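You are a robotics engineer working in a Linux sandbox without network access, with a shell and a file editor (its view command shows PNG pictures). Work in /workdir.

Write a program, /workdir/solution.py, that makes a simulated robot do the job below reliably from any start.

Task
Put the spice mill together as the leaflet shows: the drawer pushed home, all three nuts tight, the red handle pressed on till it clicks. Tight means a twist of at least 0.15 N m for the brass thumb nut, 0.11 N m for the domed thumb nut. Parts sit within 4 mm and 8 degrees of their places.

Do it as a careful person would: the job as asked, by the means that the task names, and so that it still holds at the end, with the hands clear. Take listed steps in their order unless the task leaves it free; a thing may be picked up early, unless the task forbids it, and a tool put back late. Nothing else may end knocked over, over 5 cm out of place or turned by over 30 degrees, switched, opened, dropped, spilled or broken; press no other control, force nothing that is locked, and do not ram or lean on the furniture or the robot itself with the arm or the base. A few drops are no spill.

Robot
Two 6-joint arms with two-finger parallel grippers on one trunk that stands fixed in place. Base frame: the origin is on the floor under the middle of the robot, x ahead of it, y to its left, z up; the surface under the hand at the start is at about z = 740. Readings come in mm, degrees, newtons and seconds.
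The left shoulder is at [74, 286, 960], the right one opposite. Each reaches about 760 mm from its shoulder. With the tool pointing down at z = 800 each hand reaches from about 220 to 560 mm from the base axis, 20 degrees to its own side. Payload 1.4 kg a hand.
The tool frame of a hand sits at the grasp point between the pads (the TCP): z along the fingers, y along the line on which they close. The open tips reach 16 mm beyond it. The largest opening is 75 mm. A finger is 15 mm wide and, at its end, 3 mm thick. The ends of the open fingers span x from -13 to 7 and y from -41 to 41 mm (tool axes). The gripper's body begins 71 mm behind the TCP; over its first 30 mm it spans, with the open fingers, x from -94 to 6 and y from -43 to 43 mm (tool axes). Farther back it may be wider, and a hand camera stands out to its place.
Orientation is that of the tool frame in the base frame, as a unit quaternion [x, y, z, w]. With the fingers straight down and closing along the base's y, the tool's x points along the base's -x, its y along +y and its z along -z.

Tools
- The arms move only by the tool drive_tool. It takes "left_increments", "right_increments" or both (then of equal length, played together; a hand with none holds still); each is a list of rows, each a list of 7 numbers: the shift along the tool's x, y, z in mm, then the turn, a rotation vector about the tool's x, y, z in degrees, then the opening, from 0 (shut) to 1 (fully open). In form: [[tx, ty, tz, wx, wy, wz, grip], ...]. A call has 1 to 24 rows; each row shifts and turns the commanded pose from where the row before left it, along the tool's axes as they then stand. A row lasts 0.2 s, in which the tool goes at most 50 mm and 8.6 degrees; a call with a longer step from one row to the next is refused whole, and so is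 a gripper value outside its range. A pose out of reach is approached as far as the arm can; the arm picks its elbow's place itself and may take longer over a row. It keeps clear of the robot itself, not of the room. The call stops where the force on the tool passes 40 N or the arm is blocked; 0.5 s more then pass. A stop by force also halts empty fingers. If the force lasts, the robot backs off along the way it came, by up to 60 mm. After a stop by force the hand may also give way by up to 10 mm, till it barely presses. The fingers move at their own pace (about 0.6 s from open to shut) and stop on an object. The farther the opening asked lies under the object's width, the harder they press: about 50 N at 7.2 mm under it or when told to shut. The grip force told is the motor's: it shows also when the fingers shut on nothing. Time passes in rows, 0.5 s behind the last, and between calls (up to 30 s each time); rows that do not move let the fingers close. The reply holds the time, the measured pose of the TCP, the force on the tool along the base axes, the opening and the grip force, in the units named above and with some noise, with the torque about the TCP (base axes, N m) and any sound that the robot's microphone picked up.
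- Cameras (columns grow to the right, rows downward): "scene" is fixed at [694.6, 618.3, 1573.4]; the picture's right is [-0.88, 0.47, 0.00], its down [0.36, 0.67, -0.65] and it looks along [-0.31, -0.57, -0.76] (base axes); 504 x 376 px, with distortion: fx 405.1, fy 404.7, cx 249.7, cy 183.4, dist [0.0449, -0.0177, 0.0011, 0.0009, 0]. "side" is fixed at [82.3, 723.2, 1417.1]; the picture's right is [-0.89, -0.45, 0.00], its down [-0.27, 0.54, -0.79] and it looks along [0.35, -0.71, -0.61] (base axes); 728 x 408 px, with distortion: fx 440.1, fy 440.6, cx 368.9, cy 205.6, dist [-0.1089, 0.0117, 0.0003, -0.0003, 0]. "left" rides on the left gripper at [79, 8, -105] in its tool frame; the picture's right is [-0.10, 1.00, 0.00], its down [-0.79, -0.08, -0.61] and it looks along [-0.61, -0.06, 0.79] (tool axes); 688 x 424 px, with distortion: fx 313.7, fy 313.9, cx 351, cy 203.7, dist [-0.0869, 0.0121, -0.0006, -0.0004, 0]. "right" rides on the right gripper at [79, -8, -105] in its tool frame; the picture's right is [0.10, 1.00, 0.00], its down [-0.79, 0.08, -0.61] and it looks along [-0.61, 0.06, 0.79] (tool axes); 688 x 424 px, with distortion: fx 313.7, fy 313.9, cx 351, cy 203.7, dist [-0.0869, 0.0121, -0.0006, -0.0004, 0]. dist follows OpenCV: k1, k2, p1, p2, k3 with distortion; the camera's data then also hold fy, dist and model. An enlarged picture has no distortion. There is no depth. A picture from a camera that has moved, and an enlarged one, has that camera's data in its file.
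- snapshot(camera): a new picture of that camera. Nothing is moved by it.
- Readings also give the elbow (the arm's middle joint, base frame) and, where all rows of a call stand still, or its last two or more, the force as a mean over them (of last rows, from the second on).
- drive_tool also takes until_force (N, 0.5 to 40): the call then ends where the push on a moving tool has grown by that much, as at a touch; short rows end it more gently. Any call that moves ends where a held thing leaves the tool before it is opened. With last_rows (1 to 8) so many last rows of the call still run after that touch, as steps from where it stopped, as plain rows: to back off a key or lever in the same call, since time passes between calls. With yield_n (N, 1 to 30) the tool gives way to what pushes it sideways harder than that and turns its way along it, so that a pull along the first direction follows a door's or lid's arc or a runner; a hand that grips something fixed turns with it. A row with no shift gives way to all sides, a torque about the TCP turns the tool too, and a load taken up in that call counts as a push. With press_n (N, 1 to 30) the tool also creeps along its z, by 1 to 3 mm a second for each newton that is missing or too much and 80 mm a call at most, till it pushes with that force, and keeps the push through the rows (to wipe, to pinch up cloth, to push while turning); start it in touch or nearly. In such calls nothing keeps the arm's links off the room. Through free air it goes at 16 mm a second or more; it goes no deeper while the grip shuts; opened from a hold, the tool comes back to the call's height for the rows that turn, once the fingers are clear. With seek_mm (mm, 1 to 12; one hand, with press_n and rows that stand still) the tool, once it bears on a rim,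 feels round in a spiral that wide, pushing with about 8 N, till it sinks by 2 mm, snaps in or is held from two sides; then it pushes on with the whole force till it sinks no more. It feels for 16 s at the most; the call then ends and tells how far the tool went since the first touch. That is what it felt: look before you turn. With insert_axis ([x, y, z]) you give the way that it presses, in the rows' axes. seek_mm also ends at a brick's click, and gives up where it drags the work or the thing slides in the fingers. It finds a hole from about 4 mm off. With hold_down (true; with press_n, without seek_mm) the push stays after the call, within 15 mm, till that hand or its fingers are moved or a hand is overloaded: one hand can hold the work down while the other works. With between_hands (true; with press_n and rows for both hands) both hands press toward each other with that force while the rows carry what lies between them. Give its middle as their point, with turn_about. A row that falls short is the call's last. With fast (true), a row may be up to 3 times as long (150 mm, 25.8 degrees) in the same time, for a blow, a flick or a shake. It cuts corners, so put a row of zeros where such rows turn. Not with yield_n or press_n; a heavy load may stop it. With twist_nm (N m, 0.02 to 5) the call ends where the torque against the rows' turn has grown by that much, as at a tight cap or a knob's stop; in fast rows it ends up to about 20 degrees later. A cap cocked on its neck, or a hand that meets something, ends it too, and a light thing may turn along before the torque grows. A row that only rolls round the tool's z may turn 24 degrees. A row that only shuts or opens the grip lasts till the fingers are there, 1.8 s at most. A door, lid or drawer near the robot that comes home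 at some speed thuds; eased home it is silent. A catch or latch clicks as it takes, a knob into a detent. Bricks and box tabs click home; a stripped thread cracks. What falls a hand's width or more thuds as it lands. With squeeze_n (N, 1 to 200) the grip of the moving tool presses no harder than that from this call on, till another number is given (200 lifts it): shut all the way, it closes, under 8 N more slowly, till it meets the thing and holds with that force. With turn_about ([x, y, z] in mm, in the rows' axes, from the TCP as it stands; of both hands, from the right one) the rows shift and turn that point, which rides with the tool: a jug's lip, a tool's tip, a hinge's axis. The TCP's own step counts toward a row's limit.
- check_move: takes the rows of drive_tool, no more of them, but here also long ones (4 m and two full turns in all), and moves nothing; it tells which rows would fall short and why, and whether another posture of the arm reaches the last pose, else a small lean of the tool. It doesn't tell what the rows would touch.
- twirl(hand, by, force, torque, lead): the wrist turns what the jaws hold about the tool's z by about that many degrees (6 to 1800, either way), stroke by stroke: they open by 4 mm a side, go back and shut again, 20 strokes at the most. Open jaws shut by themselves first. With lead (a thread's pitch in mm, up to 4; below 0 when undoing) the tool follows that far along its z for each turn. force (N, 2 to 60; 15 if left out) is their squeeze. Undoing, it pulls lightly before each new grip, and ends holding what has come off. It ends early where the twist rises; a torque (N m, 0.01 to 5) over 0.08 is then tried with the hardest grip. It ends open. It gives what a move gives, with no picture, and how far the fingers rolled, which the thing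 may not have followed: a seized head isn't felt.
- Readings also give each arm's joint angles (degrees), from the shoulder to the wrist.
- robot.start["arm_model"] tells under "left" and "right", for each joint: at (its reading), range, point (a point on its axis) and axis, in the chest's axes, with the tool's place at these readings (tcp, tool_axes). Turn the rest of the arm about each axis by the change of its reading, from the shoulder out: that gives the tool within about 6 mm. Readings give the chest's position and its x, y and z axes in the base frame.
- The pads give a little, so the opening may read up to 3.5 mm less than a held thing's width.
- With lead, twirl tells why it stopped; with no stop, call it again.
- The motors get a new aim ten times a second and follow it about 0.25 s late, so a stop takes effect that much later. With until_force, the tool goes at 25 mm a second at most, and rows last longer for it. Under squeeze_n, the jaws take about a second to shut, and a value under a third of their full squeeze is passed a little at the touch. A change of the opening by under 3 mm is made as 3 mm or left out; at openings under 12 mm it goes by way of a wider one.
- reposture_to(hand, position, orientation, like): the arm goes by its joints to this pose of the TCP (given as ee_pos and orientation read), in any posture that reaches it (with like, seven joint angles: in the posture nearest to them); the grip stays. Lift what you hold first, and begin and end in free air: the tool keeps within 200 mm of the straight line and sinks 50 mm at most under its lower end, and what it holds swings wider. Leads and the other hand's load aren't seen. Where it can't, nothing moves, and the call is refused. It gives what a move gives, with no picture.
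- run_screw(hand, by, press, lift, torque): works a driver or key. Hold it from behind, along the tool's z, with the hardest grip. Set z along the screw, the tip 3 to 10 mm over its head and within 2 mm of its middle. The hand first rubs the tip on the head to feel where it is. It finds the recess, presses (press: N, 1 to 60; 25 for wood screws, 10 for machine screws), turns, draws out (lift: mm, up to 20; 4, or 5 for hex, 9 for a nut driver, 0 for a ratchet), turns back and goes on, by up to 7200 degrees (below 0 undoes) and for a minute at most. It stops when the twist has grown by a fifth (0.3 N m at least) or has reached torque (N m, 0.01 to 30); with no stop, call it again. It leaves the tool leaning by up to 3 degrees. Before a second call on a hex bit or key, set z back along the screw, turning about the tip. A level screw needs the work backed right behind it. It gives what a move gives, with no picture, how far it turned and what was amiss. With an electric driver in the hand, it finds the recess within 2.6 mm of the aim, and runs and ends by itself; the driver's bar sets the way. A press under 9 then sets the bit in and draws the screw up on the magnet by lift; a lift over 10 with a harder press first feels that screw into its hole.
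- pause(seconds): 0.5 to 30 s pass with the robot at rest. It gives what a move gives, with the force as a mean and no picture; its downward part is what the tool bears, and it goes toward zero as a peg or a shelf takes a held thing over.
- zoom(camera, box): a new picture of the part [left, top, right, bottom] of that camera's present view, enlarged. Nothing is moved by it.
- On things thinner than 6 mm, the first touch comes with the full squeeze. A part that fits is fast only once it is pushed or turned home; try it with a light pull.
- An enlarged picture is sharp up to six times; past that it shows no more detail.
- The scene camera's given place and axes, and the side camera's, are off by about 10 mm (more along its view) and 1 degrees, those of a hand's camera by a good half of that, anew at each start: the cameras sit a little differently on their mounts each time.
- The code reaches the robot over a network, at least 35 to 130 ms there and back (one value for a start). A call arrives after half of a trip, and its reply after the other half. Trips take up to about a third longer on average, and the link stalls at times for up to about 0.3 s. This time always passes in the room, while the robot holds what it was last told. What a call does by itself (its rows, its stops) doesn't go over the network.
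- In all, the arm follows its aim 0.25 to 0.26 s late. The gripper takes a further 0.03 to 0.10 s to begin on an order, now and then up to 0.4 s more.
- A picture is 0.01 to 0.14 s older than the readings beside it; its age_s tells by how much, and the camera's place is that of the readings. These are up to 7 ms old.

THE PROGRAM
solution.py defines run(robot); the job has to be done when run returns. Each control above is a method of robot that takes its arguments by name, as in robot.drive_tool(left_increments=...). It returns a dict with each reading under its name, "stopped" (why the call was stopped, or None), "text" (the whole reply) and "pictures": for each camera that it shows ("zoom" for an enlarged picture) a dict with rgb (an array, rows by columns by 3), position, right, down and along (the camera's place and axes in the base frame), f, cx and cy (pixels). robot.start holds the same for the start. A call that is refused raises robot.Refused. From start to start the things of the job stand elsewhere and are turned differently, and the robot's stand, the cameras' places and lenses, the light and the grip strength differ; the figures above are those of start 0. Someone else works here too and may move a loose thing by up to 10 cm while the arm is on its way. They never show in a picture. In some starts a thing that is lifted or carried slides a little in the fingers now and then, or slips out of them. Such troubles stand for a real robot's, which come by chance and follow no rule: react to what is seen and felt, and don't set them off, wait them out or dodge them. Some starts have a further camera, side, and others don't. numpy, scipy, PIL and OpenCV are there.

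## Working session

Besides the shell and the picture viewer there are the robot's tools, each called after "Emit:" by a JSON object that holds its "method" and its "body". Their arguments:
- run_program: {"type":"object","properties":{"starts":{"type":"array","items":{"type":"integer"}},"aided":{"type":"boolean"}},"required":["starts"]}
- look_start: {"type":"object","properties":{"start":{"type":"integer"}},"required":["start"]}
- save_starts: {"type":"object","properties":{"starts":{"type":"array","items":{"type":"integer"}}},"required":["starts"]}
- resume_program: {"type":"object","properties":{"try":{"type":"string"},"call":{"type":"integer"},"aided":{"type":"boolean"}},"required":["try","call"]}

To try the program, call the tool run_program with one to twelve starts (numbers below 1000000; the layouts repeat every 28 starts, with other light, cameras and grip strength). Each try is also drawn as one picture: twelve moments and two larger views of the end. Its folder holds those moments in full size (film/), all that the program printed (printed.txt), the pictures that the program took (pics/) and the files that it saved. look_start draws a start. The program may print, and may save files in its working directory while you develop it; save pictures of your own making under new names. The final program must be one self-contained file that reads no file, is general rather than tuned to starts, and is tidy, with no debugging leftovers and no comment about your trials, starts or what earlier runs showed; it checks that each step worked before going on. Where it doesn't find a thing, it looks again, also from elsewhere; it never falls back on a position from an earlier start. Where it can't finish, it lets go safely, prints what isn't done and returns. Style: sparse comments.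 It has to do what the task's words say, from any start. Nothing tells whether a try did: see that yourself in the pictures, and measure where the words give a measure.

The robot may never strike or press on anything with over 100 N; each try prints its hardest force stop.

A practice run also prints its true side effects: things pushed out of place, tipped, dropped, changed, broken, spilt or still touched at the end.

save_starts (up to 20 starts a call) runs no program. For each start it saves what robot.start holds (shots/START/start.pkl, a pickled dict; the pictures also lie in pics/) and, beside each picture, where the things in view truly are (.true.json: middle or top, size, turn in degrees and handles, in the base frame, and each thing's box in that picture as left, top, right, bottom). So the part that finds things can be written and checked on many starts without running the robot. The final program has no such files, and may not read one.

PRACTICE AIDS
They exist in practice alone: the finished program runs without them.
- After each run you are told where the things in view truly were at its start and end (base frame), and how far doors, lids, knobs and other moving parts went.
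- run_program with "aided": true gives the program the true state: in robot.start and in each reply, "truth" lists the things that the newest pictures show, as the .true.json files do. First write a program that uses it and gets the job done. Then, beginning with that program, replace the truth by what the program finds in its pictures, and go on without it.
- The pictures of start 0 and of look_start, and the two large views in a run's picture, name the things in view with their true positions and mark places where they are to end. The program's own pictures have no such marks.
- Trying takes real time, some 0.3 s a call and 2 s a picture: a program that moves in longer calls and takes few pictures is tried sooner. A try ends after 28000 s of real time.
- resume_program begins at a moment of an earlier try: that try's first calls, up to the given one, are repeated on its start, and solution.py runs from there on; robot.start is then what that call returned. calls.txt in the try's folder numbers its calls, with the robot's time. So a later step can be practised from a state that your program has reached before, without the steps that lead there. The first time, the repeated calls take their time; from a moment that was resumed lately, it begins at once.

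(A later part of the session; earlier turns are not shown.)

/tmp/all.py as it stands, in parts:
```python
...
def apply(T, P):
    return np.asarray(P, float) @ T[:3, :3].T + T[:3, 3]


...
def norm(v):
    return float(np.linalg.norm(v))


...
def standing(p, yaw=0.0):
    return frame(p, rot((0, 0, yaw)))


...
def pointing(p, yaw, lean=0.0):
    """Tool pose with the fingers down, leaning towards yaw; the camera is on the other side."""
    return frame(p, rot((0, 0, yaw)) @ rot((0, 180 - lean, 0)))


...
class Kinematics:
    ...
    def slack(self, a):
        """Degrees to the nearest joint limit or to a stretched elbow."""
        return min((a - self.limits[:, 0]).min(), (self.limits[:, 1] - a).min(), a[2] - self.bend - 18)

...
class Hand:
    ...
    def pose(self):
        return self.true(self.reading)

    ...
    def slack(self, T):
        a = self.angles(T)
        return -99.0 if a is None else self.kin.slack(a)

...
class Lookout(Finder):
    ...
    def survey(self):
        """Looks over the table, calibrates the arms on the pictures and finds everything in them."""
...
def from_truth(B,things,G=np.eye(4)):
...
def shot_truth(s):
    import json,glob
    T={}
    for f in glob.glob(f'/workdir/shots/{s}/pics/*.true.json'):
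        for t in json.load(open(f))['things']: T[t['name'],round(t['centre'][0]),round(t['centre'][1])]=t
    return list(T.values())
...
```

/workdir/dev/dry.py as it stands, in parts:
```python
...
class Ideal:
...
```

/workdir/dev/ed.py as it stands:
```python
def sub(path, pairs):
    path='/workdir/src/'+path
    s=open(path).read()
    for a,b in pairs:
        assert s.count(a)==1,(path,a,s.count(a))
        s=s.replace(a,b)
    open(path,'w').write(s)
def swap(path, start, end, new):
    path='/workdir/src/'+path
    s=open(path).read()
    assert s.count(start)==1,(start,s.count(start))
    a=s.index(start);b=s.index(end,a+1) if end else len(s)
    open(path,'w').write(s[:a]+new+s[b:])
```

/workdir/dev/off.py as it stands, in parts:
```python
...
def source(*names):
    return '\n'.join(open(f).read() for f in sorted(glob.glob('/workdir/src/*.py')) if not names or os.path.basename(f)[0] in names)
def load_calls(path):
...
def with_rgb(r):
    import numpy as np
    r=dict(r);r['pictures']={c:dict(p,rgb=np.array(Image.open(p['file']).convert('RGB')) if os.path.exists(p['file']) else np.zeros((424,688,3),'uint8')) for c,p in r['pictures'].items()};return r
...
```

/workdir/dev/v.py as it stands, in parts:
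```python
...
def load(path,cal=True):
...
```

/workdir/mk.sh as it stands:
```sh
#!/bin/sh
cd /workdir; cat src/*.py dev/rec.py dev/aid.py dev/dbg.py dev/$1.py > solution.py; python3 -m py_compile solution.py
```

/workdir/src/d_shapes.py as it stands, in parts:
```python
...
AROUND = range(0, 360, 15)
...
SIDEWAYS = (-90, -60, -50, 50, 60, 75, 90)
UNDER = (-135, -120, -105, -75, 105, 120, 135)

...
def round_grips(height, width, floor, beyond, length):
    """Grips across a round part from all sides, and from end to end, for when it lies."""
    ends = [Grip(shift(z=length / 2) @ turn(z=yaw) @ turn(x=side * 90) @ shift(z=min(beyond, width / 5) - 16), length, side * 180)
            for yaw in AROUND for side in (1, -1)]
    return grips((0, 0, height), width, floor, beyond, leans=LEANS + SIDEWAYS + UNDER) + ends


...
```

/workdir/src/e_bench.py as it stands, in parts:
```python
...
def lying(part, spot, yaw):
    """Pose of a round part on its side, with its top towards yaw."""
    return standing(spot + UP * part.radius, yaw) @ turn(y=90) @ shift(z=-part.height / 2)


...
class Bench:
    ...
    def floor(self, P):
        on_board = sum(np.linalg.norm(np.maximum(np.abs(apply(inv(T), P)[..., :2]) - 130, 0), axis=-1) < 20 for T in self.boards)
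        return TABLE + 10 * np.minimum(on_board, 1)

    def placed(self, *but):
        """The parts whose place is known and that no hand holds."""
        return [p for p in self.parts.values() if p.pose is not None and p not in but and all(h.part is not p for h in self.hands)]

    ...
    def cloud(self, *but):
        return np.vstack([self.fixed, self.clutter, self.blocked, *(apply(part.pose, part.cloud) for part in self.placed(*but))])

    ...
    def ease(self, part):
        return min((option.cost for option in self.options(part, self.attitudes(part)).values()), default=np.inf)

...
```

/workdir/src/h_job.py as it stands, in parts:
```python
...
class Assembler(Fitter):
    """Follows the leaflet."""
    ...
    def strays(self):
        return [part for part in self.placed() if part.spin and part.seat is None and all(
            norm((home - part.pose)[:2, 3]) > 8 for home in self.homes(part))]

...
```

```bash
cd /workdir/dev; cat > t7.py <<'E'
from dry import *
D=[]
for S in range(14):
    R=Ideal(pickle.load(open(f'/workdir/shots/{S}/start.pkl','rb')));B=Assembler(R);from_truth(B,shot_truth(S))
    d=sorted(((round(min(norm((p.middle-h.kin.base)[:2]) for h in B.hands)),p.name,tuple(int(v) for v in (p.middle-B.centre)[:2])) for p in B.placed()),reverse=True)
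    print(S,B.centre[:2],d[:3],d[-1]);D+=[(p.middle-B.centre)[:2] for p in B.strays()]
D=np.array(D);print(D.min(0),D.max(0))
h=B.hands[1]
for lean in (0,10,18,26,34,42,46,50,54,60):
    print(lean,[ (min(r),max(r)) for z in (762,804) for r in [[r for r in range(100,800,2) if h.slack(pointing(h.kin.base*(1,1,0)+(r,0,z),0,lean))>2]]])
E
export OMP_NUM_THREADS=1; python3 t7.py | head -40
```

```text
0 [489. -60.] [(556, 'spindle', (100, 190)), (531, 'body', (44, 0)), (476, 'second brass nut', (-30, 101))] (272, 'spacer', (-183, -355))
1 [ 540. -107.] [(620, 'spindle', (102, 195)), (569, 'spacer', (89, -200)), (569, 'first brass nut', (56, 215))] (329, 'domed nut', (-164, -103))
2 [ 439. -160.] [(550, 'spindle', (100, 190)), (538, 'wheel', (124, -330)), (513, 'spacer', (132, -97))] (297, 'second washer', (-110, 335))
3 [ 439.5 -101.5] [(527, 'spindle', (99, 181)), (518, 'hopper', (134, 338)), (505, 'domed nut', (119, -275))] (259, 'drawer', (-120, -206))
4 [388.5  -8.5] [(471, 'body', (51, -12)), (441, 'spindle', (96, 188)), (414, 'domed nut', (69, -176))] (220, 'first washer', (-110, 279))
5 [ 441.5 -103.5] [(538, 'hopper', (149, 314)), (525, 'spindle', (100, 195)), (493, 'body', (66, 10))] (246, 'first brass nut', (-163, 288))
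6 [ 439. -210.] [(555, 'spindle', (100, 190)), (538, 'spacer', (104, -326)), (529, 'hopper', (116, 325))] (248, 'domed nut', (-134, -56))
7 [ 534.5 -108. ] [(666, 'first brass nut', (124, 100)), (625, 'spindle', (107, 181)), (619, 'hopper', (142, 363))] (380, 'second washer', (-102, 328))
8 [392.  -57.5] [(483, 'second brass nut', (142, 263)), (467, 'spindle', (105, 194)), (450, 'body', (30, 23))] (203, 'wheel', (-179, -109))
9 [489. -60.] [(591, 'wheel', (143, -388)), (576, 'hopper', (146, 334)), (563, 'handle', (133, -274))] (246, 'domed nut', (-183, -253))
10 [ 479.5 -208.5] [(604, 'spacer', (167, -234)), (598, 'spindle', (109, 188)), (593, 'handle', (76, -416))] (281, 'first brass nut', (-169, 36))
11 [ 490.  -206.5] [(601, 'spindle', (99, 191)), (596, 'spacer', (60, -433)), (577, 'handle', (92, -339))] (253, 'domed nut', (-187, -22))
12 [429.5  -7.5] [(516, 'hopper', (146, 324)), (511, 'body', (57, -11)), (499, 'wheel', (128, -253))] (219, 'second brass nut', (-157, 250))
13 [ 487.5 -160. ] [(594, 'spindle', (101, 190)), (582, 'spacer', (148, -223)), (558, 'first brass nut', (84, 238))] (343, 'second washer', (-108, 335))
[-192.  -548.5] [167.5 437.5]
0 [(100, 482), (100, 476)]
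10 [(100, 524), (100, 518)]
18 [(136, 558), (100, 552)]
26 [(172, 592), (136, 588)]
34 [(208, 624), (184, 620)]
42 [(242, 656), (228, 652)]
46 [(256, 670), (246, 668)]
50 [(270, 684), (264, 682)]
54 [(280, 696), (280, 696)]
60 [(318, 712), (300, 714)]
```

```bash
cd /workdir/dev; sed -i 's/^LEANS = .*/LEANS = (-20, -10, 0, 10, 18, 26, 34, 42, 46, 49)/' ../src/d_shapes.py; export OMP_NUM_THREADS=1; (timeout 570 python3 -u dry.py 0 1 2 3 4 5 6 > /tmp/o1 2>&1 &  timeout 570 python3 -u dry.py 7 8 9 10 11 12 13 > /tmp/o2 2>&1; wait); cat /tmp/o1 /tmp/o2 | grep -v -E '^Trouble|The mill is' | uniq -c | cut -c8-200 | sed 's/  */ /g; s/ False//; s/strokes//; s/route//' | tr '\n' ';' | sed 's/; *start/\nstart/g'
```

```text
 start 0;  first brass nut right 0 0.5 0.6 [ 374. -315. 750.] 1.0;  handle right -180 0.9 0.6 [ 389. -238.5 763.1] 0.0;  drawer right 0 0.8 0.8 [329. -98.8 740. ] 1.0;  right 0 164 140;  right 0 64 160;  right 0 144 220; hold 34 1.4;  left 42 -60 60; robot time 1024, pictures 51, cpu 67 [368.96 -89.38 740. ] 0
start 1;  domed nut right 0 0.6 0.6 [ 485. -332. 750.] 1.0;  wheel right 10 0.6 0.6 [380. 13. 740.] 1.0;  drawer right 0 0.9 0.8 [ 361.9 -180.7 740. ] 1.0;  right 0 152 128;  right 0 64 172;  right 0 132 220; hold 34 1.6;  left 50 -36 60;  handle right 180 0.7 0.6 [391.7 -13.7 753.1] 0.0; robot time 1050, pictures 53, cpu 66 [ 420.27 -167.6 740. ] 0
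start 2;  first brass nut right 0 0.6 0.5 [ 324. -355. 750.] 1.0;  ring burr right 0 0.6 0.6 [ 324. -265. 740.] 1.0;  right 0 172 148;  right 0 64 160;  right 0 148 220; hold 34 1.4;  left 42 -64 60; robot time 989, pictures 50, cpu 55 [318.83 -99.38 740. ] 0
start 3;  first brass nut right 0 0.6 0.5 [ 324.5 -461.5 750. ] 1.0;  spacer right 10 0.6 0.6 [ 399.5 -386.5 750. ] 1.0;  ring burr left 10 0.7 0.6 [429.5 273.5 750. ] 1.0; tight way -2.8 [25. 18.] slide_drawer < fit_drawer < attempt;  right 0 168 144;  right 0 64 156;  right 0 148 220; hold 34 1.4;  left 42 -64 60; robot time 1041, pictures 51, cpu 58 [349.3 -70.75 740. ] 0
start 4;  first brass nut right 0 0.5 0.5 [ 348.5 -218.5 750. ] 1.0;  ring burr right 10 0.7 0.6 [ 468.5 -398.5 750. ] 1.0;  domed nut right 0 0.7 0.6 [ 393.5 -413.5 750. ] 1.0;  handle right 180 0.7 0.6 [ 276.8 -440.2 763.1] 0.0;  right 18 160 220;  right 18 136 220;  right 0 148 220; hold 34 1.4;  left 42 -64 60; robot time 1032, pictures 50, cpu 70 [346.63 -67.45 740. ] 0
start 5;  ring burr right 0 0.6 0.6 [ 281.5 -223.5 740. ] 1.0;  spacer right 18 0.7 0.7 [ 401.5 -493.5 750. ] 1.0;  drawer right 0 0.8 0.6 [ 377.6 -358.5 750. ] 1.0; tight way -3.2 [25. 18.] slide_drawer < fit_drawer < attempt;  right 18 160 220;  right 18 136 220;  right 0 148 220; hold 34 1.4;  left 42 -64 60; robot time 1005, pictures 49, cpu 66 [351.29 -62.72 740. ] 0
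start 6;  domed nut right 10 0.7 0.6 [ 414. -390. 750.] 1.0;  right 18 152 220;  right 0 68 172;  right 0 140 220; hold 34 1.6;  left 42 -52 60; robot time 960, pictures 48, cpu 51 [ 316.9 -161.01 740. ] 6
start 7;  second brass nut right 0 0.6 0.6 [ 404.5 -333. 750. ] 1.0;  handle right 180 0.7 0.6 [ 479.5 -334.5 763.1] 0.0;  domed nut right 26 0.9 0.9 [ 404.5 -438. 750. ] 1.0;  right 0 152 128;  right 0 64 172;  right 0 132 220; hold 34 1.5;  left 50 -36 60;  handle right 180 0.6 0.6 [ 392.8 -449.7 763.1] 0.0; robot time 1030, pictures 53, cpu 61 [ 414.51 -157.31 740. ] 0
start 8;  first brass nut right 0 0.6 0.6 [ 322. -252.5 750. ] 1.0;  spacer right 0 0.7 0.6 [ 322. -357.5 750. ] 1.0;  handle right 180 1.0 0.6 [ 352. -329. 763.1] 0.0; tight way -2.4 [25. 18.] slide_drawer < fit_drawer < attempt;  right 18 160 220;  right 18 136 220;  right 0 148 220; hold 34 1.4;  left 42 -64 60; robot time 1000, pictures 49, cpu 68 [351.79 -66.73 740. ] 0
start 9;  second brass nut right 10 0.6 0.6 [ 404. -285. 750.] 1.0; tight way -2.6 [25. 18.] slide_drawer < fit_drawer < attempt;  right 18 156 220;  right 18 132 220;  right 0 144 220; hold 34 1.4;  left 42 -60 60;  handle right 120 1.2 1.0 [377.3 108.3 763.1] 0.0; robot time 985, pictures 48, cpu 54 [368.77 -89.23 740. ] 0
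start 10;  first brass nut right 0 0.5 0.6 [ 349.5 -463.5 750. ] 1.0;  second brass nut right 10 0.6 0.6 [ 364.5 -418.5 750. ] 1.0; tight way -2.0 [25. 18.] slide_drawer < fit_drawer < attempt;  right 0 160 136;  right 0 64 168; TROUBLE Trouble('no grip can move the spacer') :1079 < fetch:1562 < stack:2014 < attempt:2073; Not done: put the spacer on; put the wheel on; put the crank on; put the domed nut on; run the domed nut down; tighten the domed nut; put the handle on; press the handle home; check the drawer; robot time 641, pictures 31, cpu 42 [ 359.39 -147.86 740. ] 0
start 11;  domed nut right 0 0.6 0.5 [ 330. -311.5 740. ] 1.0;  ring burr right 10 0.6 0.6 [ 390. -401.5 750. ] 1.0;  second brass nut right 10 0.9 0.6 [ 405. -311.5 740. ] 1.0; tight way -2.3 [25. 18.] slide_drawer < fit_drawer < attempt;  right 0 160 136;  right 0 64 168;  right 0 136 220; hold 34 1.5;  left 42 -44 60; robot time 1031, pictures 52, cpu 53 [ 369.9 -145.83 740. ] 0
start 12;  first brass nut right 0 0.7 0.5 [ 314.5 -217.5 750. ] 1.0;  spacer left 0 0.6 0.6 [269.5 112.5 740. ] 1.0;  right 0 168 144;  right 0 64 156;  right 0 148 220; hold 34 1.4;  left 42 -64 60;  handle right -180 0.8 0.7 [253. 97.5 753.1] 0.0; robot time 1050, pictures 51, cpu 73 [349.25 -68.36 740. ] 0
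start 13;  wheel right 0 0.6 0.6 [ 372.5 -565. 750. ] 1.0;  second brass nut right 0 0.7 0.6 [ 372.5 -505. 750. ] 1.0;  drawer right 0 0.9 0.7 [ 296.2 -126.9 740. ] 1.0;  right 0 164 140;  right 0 64 160;  right 0 144 220; hold 34 1.4;  left 42 -60 60; robot time 1038, pictures 51, cpu 84 [367.29 -99.25 740. ] 0;
```

```bash
cd /workdir/dev; python3 - <<'E'
from ed import *
sub('d_shapes.py',[
("""            for yaw in AROUND for side in (1, -1)]""","""            for yaw in range(0, 360, 6) for side in (1, -1)]"""),
("UNDER = (-135, -120, -105, -75, 105, 120, 135)","UNDER = (-120, -105, -75, 55, 105, 120, 128, 135)")])
E
cat > t7.py <<'E'
from dry import *
rng=np.random.default_rng(int(sys.argv[1]));bad=0;n=0
for S in (1,7,9,10,11,13,4,8):
    R=Ideal(pickle.load(open(f'/workdir/shots/{S}/start.pkl','rb')));B=Assembler(R);from_truth(B,shot_truth(S))
    for k in range(30):
        p=B.parts[rng.choice(['handle','handle','spacer','domed nut','first brass nut','wheel','ring burr'])];old=p.pose
        while True:
            at=B.centre+(rng.uniform(-190,170),rng.uniform(-550,440),0);at[2]=B.floor(at)
            p.pose=lying(p,at,rng.uniform(0,360)) if p.name=='handle' or p.name in('spacer','domed nut') and rng.random()<.5 else standing(at)
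            P=apply(p.pose,p.cloud)
            if (B.floor(P)==at[2]).all() and (cKDTree(B.cloud(p)[len(B.fixed)*0+488:,:2]).query(P[:,:2])[0].min()>18): break
        n+=1
        if B.ease(p)==np.inf: bad+=1;print(S,p.name,(at-B.centre),p.pose[:3,2],round(min(norm((at-h.kin.base)[:2]) for h in B.hands)),[(q.name,round(norm(q.middle-p.middle))) for q in B.placed(p) if norm(q.middle-p.middle)<q.radius+60])
        p.pose=old
print(bad,n)
E
export OMP_NUM_THREADS=1; (python3 t7.py 0 > /tmp/o1 & python3 t7.py 1 > /tmp/o2; wait); cat /tmp/o1 /tmp/o2
```

```text
1 handle [ 158.45 -535.44    0.  ] [ 0.65 -0.76  0.  ] 725 []
1 spacer [163.23 397.64   0.  ] [ 0.99 -0.17  0.  ] 643 []
1 handle [ 144.48 -484.58    0.  ] [ 0.54 -0.84  0.  ] 689 []
1 first brass nut [137.69   5.79   0.  ] [0. 0. 1.] 649 [('body', 112)]
7 domed nut [  94.28 -458.18    0.  ] [0. 0. 1.] 628 []
7 wheel [ 138.93 -485.38    0.  ] [0. 0. 1.] 680 []
7 domed nut [ 125.91 -464.05    0.  ] [0. 0. 1.] 659 []
9 wheel [106.64 123.88   0.  ] [0. 0. 1.] 585 [('body', 155)]
10 handle [  50.91 -543.47    0.  ] [0.41 0.91 0.  ] 652 []
10 ring burr [ 159.36 -479.31    0.  ] [0. 0. 1.] 697 []
10 wheel [ 111.39 -535.6     0.  ] [0. 0. 1.] 692 []
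11 handle [  29.64 -536.08    0.  ] [0.76 0.65 0.  ] 638 [('drawer', 144)]
11 handle [168.31 299.85   0.  ] [-0.73 -0.69  0.  ] 633 [('hopper', 146)]
11 handle [  88.27 -534.74    0.  ] [-0.92 -0.39  0.  ] 681 []
13 wheel [ 136.41 -536.78    0.  ] [0. 0. 1.] 689 []
13 spacer [  27.34 -453.65    0.  ] [0. 0. 1.] 552 []
16 240
1 first brass nut [ 132.1  -131.51    0.  ] [0. 0. 1.] 615 []
1 first brass nut [128.79 103.75   0.  ] [0. 0. 1.] 677 [('body', 146)]
1 handle [ 168.61 -309.22    0.  ] [-0.04  1.    0.  ] 659 []
1 handle [ 96.76 114.87   0.  ] [ 0.56 -0.83  0.  ] 647 [('body', 136)]
7 domed nut [ 160.69 -381.5     0.  ] [0. 0. 1.] 663 []
7 spacer [  91.06 -530.03    0.  ] [-0.37  0.93  0.  ] 659 []
9 handle [ 167.26 -507.9     0.  ] [ 0.46 -0.89  0.  ] 654 []
10 handle [  81.72 -472.71    0.  ] [0.65 0.76 0.  ] 630 []
10 handle [ 142.75 -479.48    0.  ] [0.56 0.83 0.  ] 683 []
11 spacer [164.83 345.39   0.  ] [0. 0. 1.] 616 [('hopper', 135)]
11 domed nut [ 147.47 -531.42    0.  ] [0. 0. 1.] 725 []
13 handle [ 124.42 -128.39    0.  ] [0.99 0.12 0.  ] 552 [('body', 159)]
13 spacer [127.67 126.17   0.  ] [0. 0. 1.] 616 [('body', 136)]
13 240
```

```bash
cd /workdir
./mk.sh full; cd dev; export OMP_NUM_THREADS=1; timeout 300 python3 dry.py 10 | tail -4; python3 -m pyflakes ../solution.py 2>/dev/null | head
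```

```text
Trouble: no grip can move the spacer
  TROUBLE Trouble('no grip can move the spacer') route:1079 < fetch:1562 < stack:2014 < attempt:2073
Not done: put the spacer on; put the wheel on; put the crank on; put the domed nut on; run the domed nut down; tighten the domed nut; put the handle on; press the handle home; check the drawer and clear the hands
  robot time 641, pictures 31, cpu 70 [ 359.39 -147.86  740.  ] 0
```

```bash
cd /workdir/dev; cat > t8.py <<'E'
# survey code path on recorded pictures
from v import *
exec(source()+open('rec.py').read()+open('aid.py').read()+open('dbg.py').read())
def note(*a): print(*[np.round(x,2) if isinstance(x,(np.ndarray,float,np.floating)) else x for x in a])
def DEBUG(*a): pass
def dump(*a): pass
import dry
C=load_calls('/workdir/runs/008_start4');P=[(n,a,r) for n,a,r in C if n in('snapshot','zoom')]
R=dry.Ideal(with_rgb(C[0][2]))
snaps=iter([r for n,a,r in P if n=='snapshot']);zooms={c:[r for n,a,r in P if n=='zoom' and a['camera']==c] for c in('left','right')}
R.snapshot=lambda camera:with_rgb(next(snaps));R.zoom=lambda camera,box:with_rgb(zooms[camera][0])
B=Assembler(R);t=time.time();B.survey();print(time.time()-t,R.t)
E
export OMP_NUM_THREADS=1; timeout 500 python3 t8.py 2>&1 | tail -40 | cut -c1-200
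```

```text
calib 0.82 2535 [[ 0.08  0.41  0.71 -0.54  1.42  2.88 -0.3  -0.07 -0.34 -0.04 -0.28  0.    0.01  0.01  0.02  0.02 -0.17 -0.53  0.27 -1.25  0.  ]
 [-0.07  0.    0.46  0.33  0.99  1.2   0.09  0.61 -0.61 -0.06 -0.26 -0.   -0.01  0.01  0.03 -0.02  0.17 -1.1  -0.09 -0.63 -0.  ]] [0.04 0.06 0.08 0.06 0.02 0.02 0.02]
board 0.7
board 0.81
found body 0.7 (array([438.05, -23.08, 790.22]), np.float64(1.0)) [0.7]
found spindle 0.63 (array([484.64, 177.22, 813.7 ]), np.float64(1.0)) [0.63]
found crank 0.64 (array([ 410.64, -258.61,  771.01]), np.float64(1.0)) [0.64]
found first washer 0.75 (array([278.59, 329.75, 759.31]), np.float64(1.0)) [0.75 0.74]
found second washer 0.74 (array([276.84, 269.56, 759.78]), np.float64(1.0)) [0.74]
found hopper 0.73 (array([428.29, 389.64, 775.53]), np.float64(1.0)) [0.73]
found drawer 0.71 (array([ 303.76, -341.95,  770.74]), np.float64(1.0)) [0.71]
found wheel 0.78 (array([ 341.4 , -473.03,  748.72]), np.float64(0.95)) [0.78]
found first brass nut 0.84 (array([224.96, -16.8 , 749.99]), np.float64(1.0)) [0.84]
found second brass nut 0.78 (array([325.58, 284.88, 759.7 ]), np.float64(1.0)) [0.78]
found handle 0.82 (array([ 312.35, -104.  ,  753.2 ]), np.float64(-0.0)) [0.82]
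found spacer 0.76 (array([ 294.79, -241.83,  755.9 ]), np.float64(1.0)) [0.76]
found ring burr 0.72 (array([297.04, -22.03, 753.89]), np.float64(1.0)) [0.72]
found domed nut 0.43 (array([ 451.43, -189.57,  761.1 ]), np.float64(0.0)) [0.43 0.41 0.41 0.32 0.31 0.24]
examine domed nut [0.34 0.37] [ 451.46 -191.39  761.08] [ 0.03 -1.83 -0.02] 0.0
examine domed nut [0. 0.] [466.09 369.68 760.85] [0. 0. 0.] 0.0
examine domed nut [0. 0.] [473.67 383.41 760.72] [0. 0. 0.] 0.0
examine domed nut [0. 0.] [518.65 165.43 761.2 ] [0. 0. 0.] -0.0
34.86684226989746 99.6
```

Emit:
{"method": "run_program", "body": {"starts": [0,1,2,3,4,5,6,7,8,9,10,11], "aided": true}}

```text
start 0: the simulator could not run this start; take another

start 1: the program ran to its end; ended at 2652 s after 1208 calls; force stops 0; side effects: none; picture: runs/028_start1/film.png
truly, at the start (base frame, mm): wooden mill body middle [573.0, -106.0, 790.0], turned -94.0 degrees; mill drawer middle [420.0, -442.0, 771.0], turned -24.0 degrees; ring burr middle [512.0, 47.0, 764.0], turned -117.0 degrees; burr spindle middle [642.0, 88.0, 814.0], turned -89.0 degrees; iron hopper middle [554.0, 312.0, 775.0], turned 74.0 degrees; washer middle [431.0, 170.0, 759.0], turned -89.0 degrees; washer middle [430.0, 230.0, 759.0], turned -89.0 degrees; white spacer middle [629.0, -307.0, 756.0], turned -85.0 degrees; brass setting wheel middle [440.0, -185.0, 744.0], turned -118.0 degrees; iron crank middle [564.0, -357.0, 771.0], turned -90.0 degrees; brass thumb nut middle [596.0, 108.0, 760.0], turned -84.0 degrees; brass thumb nut middle [473.0, 128.0, 760.0], turned 96.0 degrees; domed thumb nut middle [376.0, -210.0, 751.0], turned 1.0 degrees; red crank handle middle [408.0, -327.0, 763.0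], turned 44.0 degrees; green parts board middle [539.0, -405.0, 749.0], turned -90.0 degrees; cream parts board middle [541.0, 191.0, 760.0], turned -89.0 degrees
truly, at the end (base frame, mm): wooden mill body middle [419.0, -150.0, 790.0], turned -89.0 degrees; mill drawer middle [392.0, -150.0, 773.0], turned -89.0 degrees; ring burr middle [418.0, -150.0, 814.0], turned -133.0 degrees; burr spindle middle [418.0, -150.0, 854.0], turned 172.0 degrees; iron hopper middle [418.0, -150.0, 841.0], turned -45.0 degrees; washer middle [364.0, -97.0, 821.0], turned -149.0 degrees; washer middle [472.0, -203.0, 821.0], turned -104.0 degrees; white spacer middle [418.0, -150.0, 872.0], turned -85.0 degrees; brass setting wheel middle [418.0, -151.0, 883.0], turned 152.0 degrees; iron crank middle [413.0, -194.0, 896.0], turned -98.0 degrees; brass thumb nut middle [472.0, -203.0, 833.0], turned -106.0 degrees; brass thumb nut middle [363.0, -96.0, 833.0], turned 59.0 degrees; domed thumb nut middle [419.0, -152.0, 915.0], turned -54.0 degrees; red crank handle middle [406.0, -239.0, 904.0], turned -97.0 degrees; green parts board middle [539.0, -405.0, 749.0], turned -90.0 degrees
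Trouble: the wheel is not where it was
Trouble: the domed nut does not come tight
Trouble: the domed nut does not come tight
Trouble: the domed nut does not come tight
Trouble: the domed nut does not come tight
Trouble: the domed nut does not come tight
The mill is put together.

start 2: the program ran to its end; ended at 2567 s after 1246 calls; force stops 0; side effects: none; picture: runs/028_start2/film.png
truly, at the start (base frame, mm): wooden mill body middle [480.0, -154.0, 790.0], turned -90.0 degrees; mill drawer middle [386.0, -557.0, 771.0], turned 139.0 degrees; ring burr middle [353.0, -244.0, 754.0], turned -125.0 degrees; burr spindle middle [539.0, 30.0, 814.0], turned -90.0 degrees; iron hopper middle [497.0, 229.0, 775.0], turned -26.0 degrees; washer middle [329.0, 115.0, 759.0], turned -90.0 degrees; washer middle [329.0, 175.0, 759.0], turned -90.0 degrees; white spacer middle [571.0, -257.0, 746.0], turned -131.0 degrees; brass setting wheel middle [563.0, -490.0, 754.0], turned 92.0 degrees; iron crank middle [464.0, -407.0, 771.0], turned -90.0 degrees; brass thumb nut middle [247.0, 0.0, 750.0], turned -43.0 degrees; brass thumb nut middle [446.0, 98.0, 760.0], turned 110.0 degrees; domed thumb nut middle [512.0, -328.0, 761.0], turned 33.0 degrees; red crank handle middle [530.0, -426.0, 763.0], turned -102.0 degrees; cream parts board middle [439.0, 135.0, 760.0], turned -90.0 degrees; green parts board middle [439.0, -455.0, 749.0], turned -90.0 degrees
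truly, at the end (base frame, mm): wooden mill body middle [309.0, -106.0, 790.0], turned -92.0 degrees; mill drawer middle [281.0, -105.0, 773.0], turned -93.0 degrees; ring burr middle [307.0, -106.0, 814.0], turned -114.0 degrees; burr spindle middle [308.0, -107.0, 854.0], turned 148.0 degrees; iron hopper middle [308.0, -107.0, 841.0], turned -48.0 degrees; washer middle [256.0, -51.0, 821.0], turned 147.0 degrees; washer middle [359.0, -163.0, 821.0], turned -122.0 degrees; white spacer middle [308.0, -107.0, 872.0], turned -77.0 degrees; brass setting wheel middle [308.0, -108.0, 883.0], turned 142.0 degrees; iron crank middle [306.0, -151.0, 896.0], turned -92.0 degrees; brass thumb nut middle [359.0, -162.0, 833.0], turned -98.0 degrees; brass thumb nut middle [256.0, -50.0, 833.0], turned -90.0 degrees; domed thumb nut middle [308.0, -109.0, 915.0], turned 58.0 degrees; red crank handle middle [535.0, -425.0, 763.0], turned -9.0 degrees; green parts board middle [439.0, -455.0, 749.0], turned -90.0 degrees; cream parts board middle [439.0, 135.0, 760.0], turned -90.0 degrees
Trouble: the domed nut does not come tight
Trouble: the domed nut does not come tight
Trouble: the domed nut does not come tight
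Trouble: the domed nut does not come tight
Trouble: the domed nut does not come tight
Trouble: the domed nut does not come tight
Trouble: the domed nut does not come tight
Not done: tighten the domed nut; put the handle on; press the handle home; check the drawer and clear the hands

start 3: the simulator could not run this start; take another

start 4: the simulator could not run this start; take another

start 5: the simulator could not run this start; take another

start 6: the simulator could not run this start; take another

start 7: the simulator could not run this start; take another

start 8: the simulator could not run this start; take another

start 9: the simulator could not run this start; take another

start 10: the simulator could not run this start; take another

start 11: the simulator could not run this start; take another
```

```bash
cd /workdir; ls runs | tail -12; for r in runs/028*; do echo "== $r $(tail -1 $r/out.txt | cut -c1-100)"; grep -E 'TROUBLE|Error' $r/out.txt | cut -c1-170 | head -12; done
```

```text
028_start0
028_start1
028_start10
028_start11
028_start2
028_start3
028_start4
028_start5
028_start6
028_start7
028_start8
028_start9
== runs/028_start0 [46 64s] route first brass nut right 0 0.55 0.56 False [ 358.15 -386.81  750.  ] 1.0
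== runs/028_start1 [1208 2652s] === state 20 cpu 240
[488 1131s] TROUBLE Trouble('the wheel is not where it was') inspect:1400 < pick:1498 < fetch:1557 < stack:2006 < attempt:2065
[734 1678s] TROUBLE Trouble('the domed nut does not come tight') tighten_dome:1825 < attempt:2065
[820 1850s] TROUBLE Trouble('the domed nut does not come tight') tighten_dome:1825 < attempt:2065
[906 2022s] TROUBLE Trouble('the domed nut does not come tight') tighten_dome:1825 < attempt:2065
[992 2193s] TROUBLE Trouble('the domed nut does not come tight') tighten_dome:1825 < attempt:2065
[1078 2366s] TROUBLE Trouble('the domed nut does not come tight') tighten_dome:1825 < attempt:2065
== runs/028_start10 [46 61s] found first washer 0.66 (array([376.93, 114.64, 759.19]), np.float64(1.0)) [0.66 0.62]
== runs/028_start11 [46 66s] found handle 0.78 (array([ 567.81, -545.62,  762.47]), np.float64(0.0)) [0.78]
== runs/028_start2 [1242 2558s] TROUBLE Trouble('the domed nut does not come tight') tighten_dome:1825 < attempt:2065
[726 1557s] TROUBLE Trouble('the domed nut does not come tight') tighten_dome:1825 < attempt:2065
[812 1723s] TROUBLE Trouble('the domed nut does not come tight') tighten_dome:1825 < attempt:2065
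[898 1890s] TROUBLE Trouble('the domed nut does not come tight') tighten_dome:1825 < attempt:2065
[984 2054s] TROUBLE Trouble('the domed nut does not come tight') tighten_dome:1825 < attempt:2065
[1070 2221s] TROUBLE Trouble('the domed nut does not come tight') tighten_dome:1825 < attempt:2065
[1156 2386s] TROUBLE Trouble('the domed nut does not come tight') tighten_dome:1825 < attempt:2065
[1242 2558s] TROUBLE Trouble('the domed nut does not come tight') tighten_dome:1825 < attempt:2065
== runs/028_start3 [46 66s] === state calibrated cpu 21
== runs/028_start4 [46 66s] found domed nut 0.41 (array([ 454.16, -186.69,  761.83]), np.float64(1.0)) [0.41 0.37 0.36 
== runs/028_start5 [46 65s] ===== step 1 put the drawer in
== runs/028_start6 [46 64s] place [ 308.35 -167.72  740.  ] [ 440.61 -224.81  739.67] in the way {'domed nut': np.float
== runs/028_start7 [45 63s] found first brass nut 0.8 (array([ 420.28, -174.59,  749.69]), np.float64(1.0)) [0.8  0.59]
== runs/028_start8 [45 61s] found second washer 0.7 (array([280.95, 219.7 , 759.65]), np.float64(1.0)) [0.7]
== runs/028_start9 [46 64s] found crank 0.75 (array([ 514.39, -299.53,  770.37]), np.float64(1.0)) [0.75]
```

```bash
cd /workdir; free -m; nproc; cat /sys/fs/cgroup/memory.max /sys/fs/cgroup/memory.peak /sys/fs/cgroup/memory.events /sys/fs/cgroup/cpu.max 2>/dev/null; for r in runs/028*; do echo "$r $(stat -c %y $r/start.pkl | cut -c12-19) $(stat -c %y $r/out.txt | cut -c12-19) $(ls $r | head -30 | grep -v -E '^d0|state' | tr '\n' ' ')"; done; ls -l --time-style=+%T runs/028_start1/state* | sort -k6 | awk '{print $6,$7}' | sed 's/runs.*state_//' | tr '\n' ' '; grep '=== state' runs/028_start1/out.txt | tr '\n' ' '; cat runs/028_start0/printed.txt | tail
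```

```text
               total        used        free      shared  buff/cache   available
Mem:            3984         252        3827          13          57        3732
Swap:              0           0           0
2
runs/028_start0 21:19:42 21:23:58 calls.pkl out.txt pics printed.txt solution.py start.pkl 
runs/028_start1 21:19:41 23:08:24 calls.pkl calls.txt 
runs/028_start10 21:20:53 21:38:22 calls.pkl out.txt pics printed.txt solution.py start.pkl 
runs/028_start11 21:20:15 21:24:01 calls.pkl out.txt pics printed.txt solution.py start.pkl 
runs/028_start2 21:19:41 23:13:51 calls.pkl calls.txt 
runs/028_start3 21:20:49 21:23:59 calls.pkl out.txt pics printed.txt solution.py start.pkl 
runs/028_start4 21:20:10 21:24:00 calls.pkl out.txt pics printed.txt solution.py start.pkl 
runs/028_start5 21:20:15 21:38:31 calls.pkl out.txt pics printed.txt solution.py start.pkl 
runs/028_start6 21:19:42 21:38:18 calls.pkl out.txt pics printed.txt solution.py start.pkl 
runs/028_start7 21:20:15 21:23:56 calls.pkl out.txt pics printed.txt solution.py start.pkl 
runs/028_start8 21:20:51 21:38:26 calls.pkl out.txt pics printed.txt solution.py start.pkl 
runs/028_start9 21:20:54 21:38:23 calls.pkl out.txt pics printed.txt solution.py start.pkl 
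21:21:39 calibrated.pkl 21:22:40 0.pkl 21:41:14 1.pkl 21:41:38 2.pkl 21:42:34 3.pkl 21:43:47 4.pkl 21:44:52 5.pkl 21:45:59 6.pkl 21:47:35 7.pkl 21:48:24 8.pkl 21:52:48 9.pkl 21:54:09 10.pkl 21:59:16 11.pkl 22:00:08 12.pkl 22:01:42 13.pkl 22:02:47 14.pkl 22:03:52 15.pkl 22:11:20 16.pkl 23:05:31 17.pkl 23:06:46 18.pkl 23:07:45 19.pkl 23:08:24 20.pkl [45 64s] === state calibrated cpu 20 [45 64s] === state 0 cpu 31 [122 272s] === state 1 cpu 133 [134 298s] === state 2 cpu 135 [159 350s] === state 3 cpu 141 [191 422s] === state 4 cpu 144 [219 484s] === state 5 cpu 149 [244 536s] === state 6 cpu 153 [276 611s] === state 7 cpu 157 [298 656s] === state 8 cpu 162 [362 830s] === state 9 cpu 166 [391 893s] === state 10 cpu 170 [464 1078s] === state 11 cpu 175 [486 1123s] === state 12 cpu 178 [528 1212s] === state 13 cpu 189 [554 1265s] === state 14 cpu 193 [581 1321s] === state 15 cpu 198 [651 1509s] === state 16 cpu 201 [1148 2509s] === state 17 cpu 226 [1179 2578s] === state 18 cpu 232 [1194 2611s] === state 19 cpu 234 [1208 2652s] === state 20 cpu 240 
```

```bash
cd /workdir; ls; wc -l src/*.py solution.py; free -m; nproc; cat mk.sh
```

```text
__pycache__
dev
dm.py
mk.sh
mont.py
pics
runs
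shots
show.sh
solution.py
src
start0
tt.py
   409 src/a_core.py
   108 src/b_calib.py
   173 src/c_fit.py
   158 src/d_shapes.py
   228 src/e_bench.py
   205 src/f_find.py
   194 src/f_sight.py
   157 src/g_handle.py
   455 src/h_job.py
  2176 solution.py
  4263 total
               total        used        free      shared  buff/cache   available
Mem:            3984         259        3820          13          58        3725
Swap:              0           0           0
2
#!/bin/sh
cd /workdir; cat src/*.py dev/rec.py dev/aid.py dev/dbg.py dev/$1.py > solution.py; python3 -m py_compile solution.py
```

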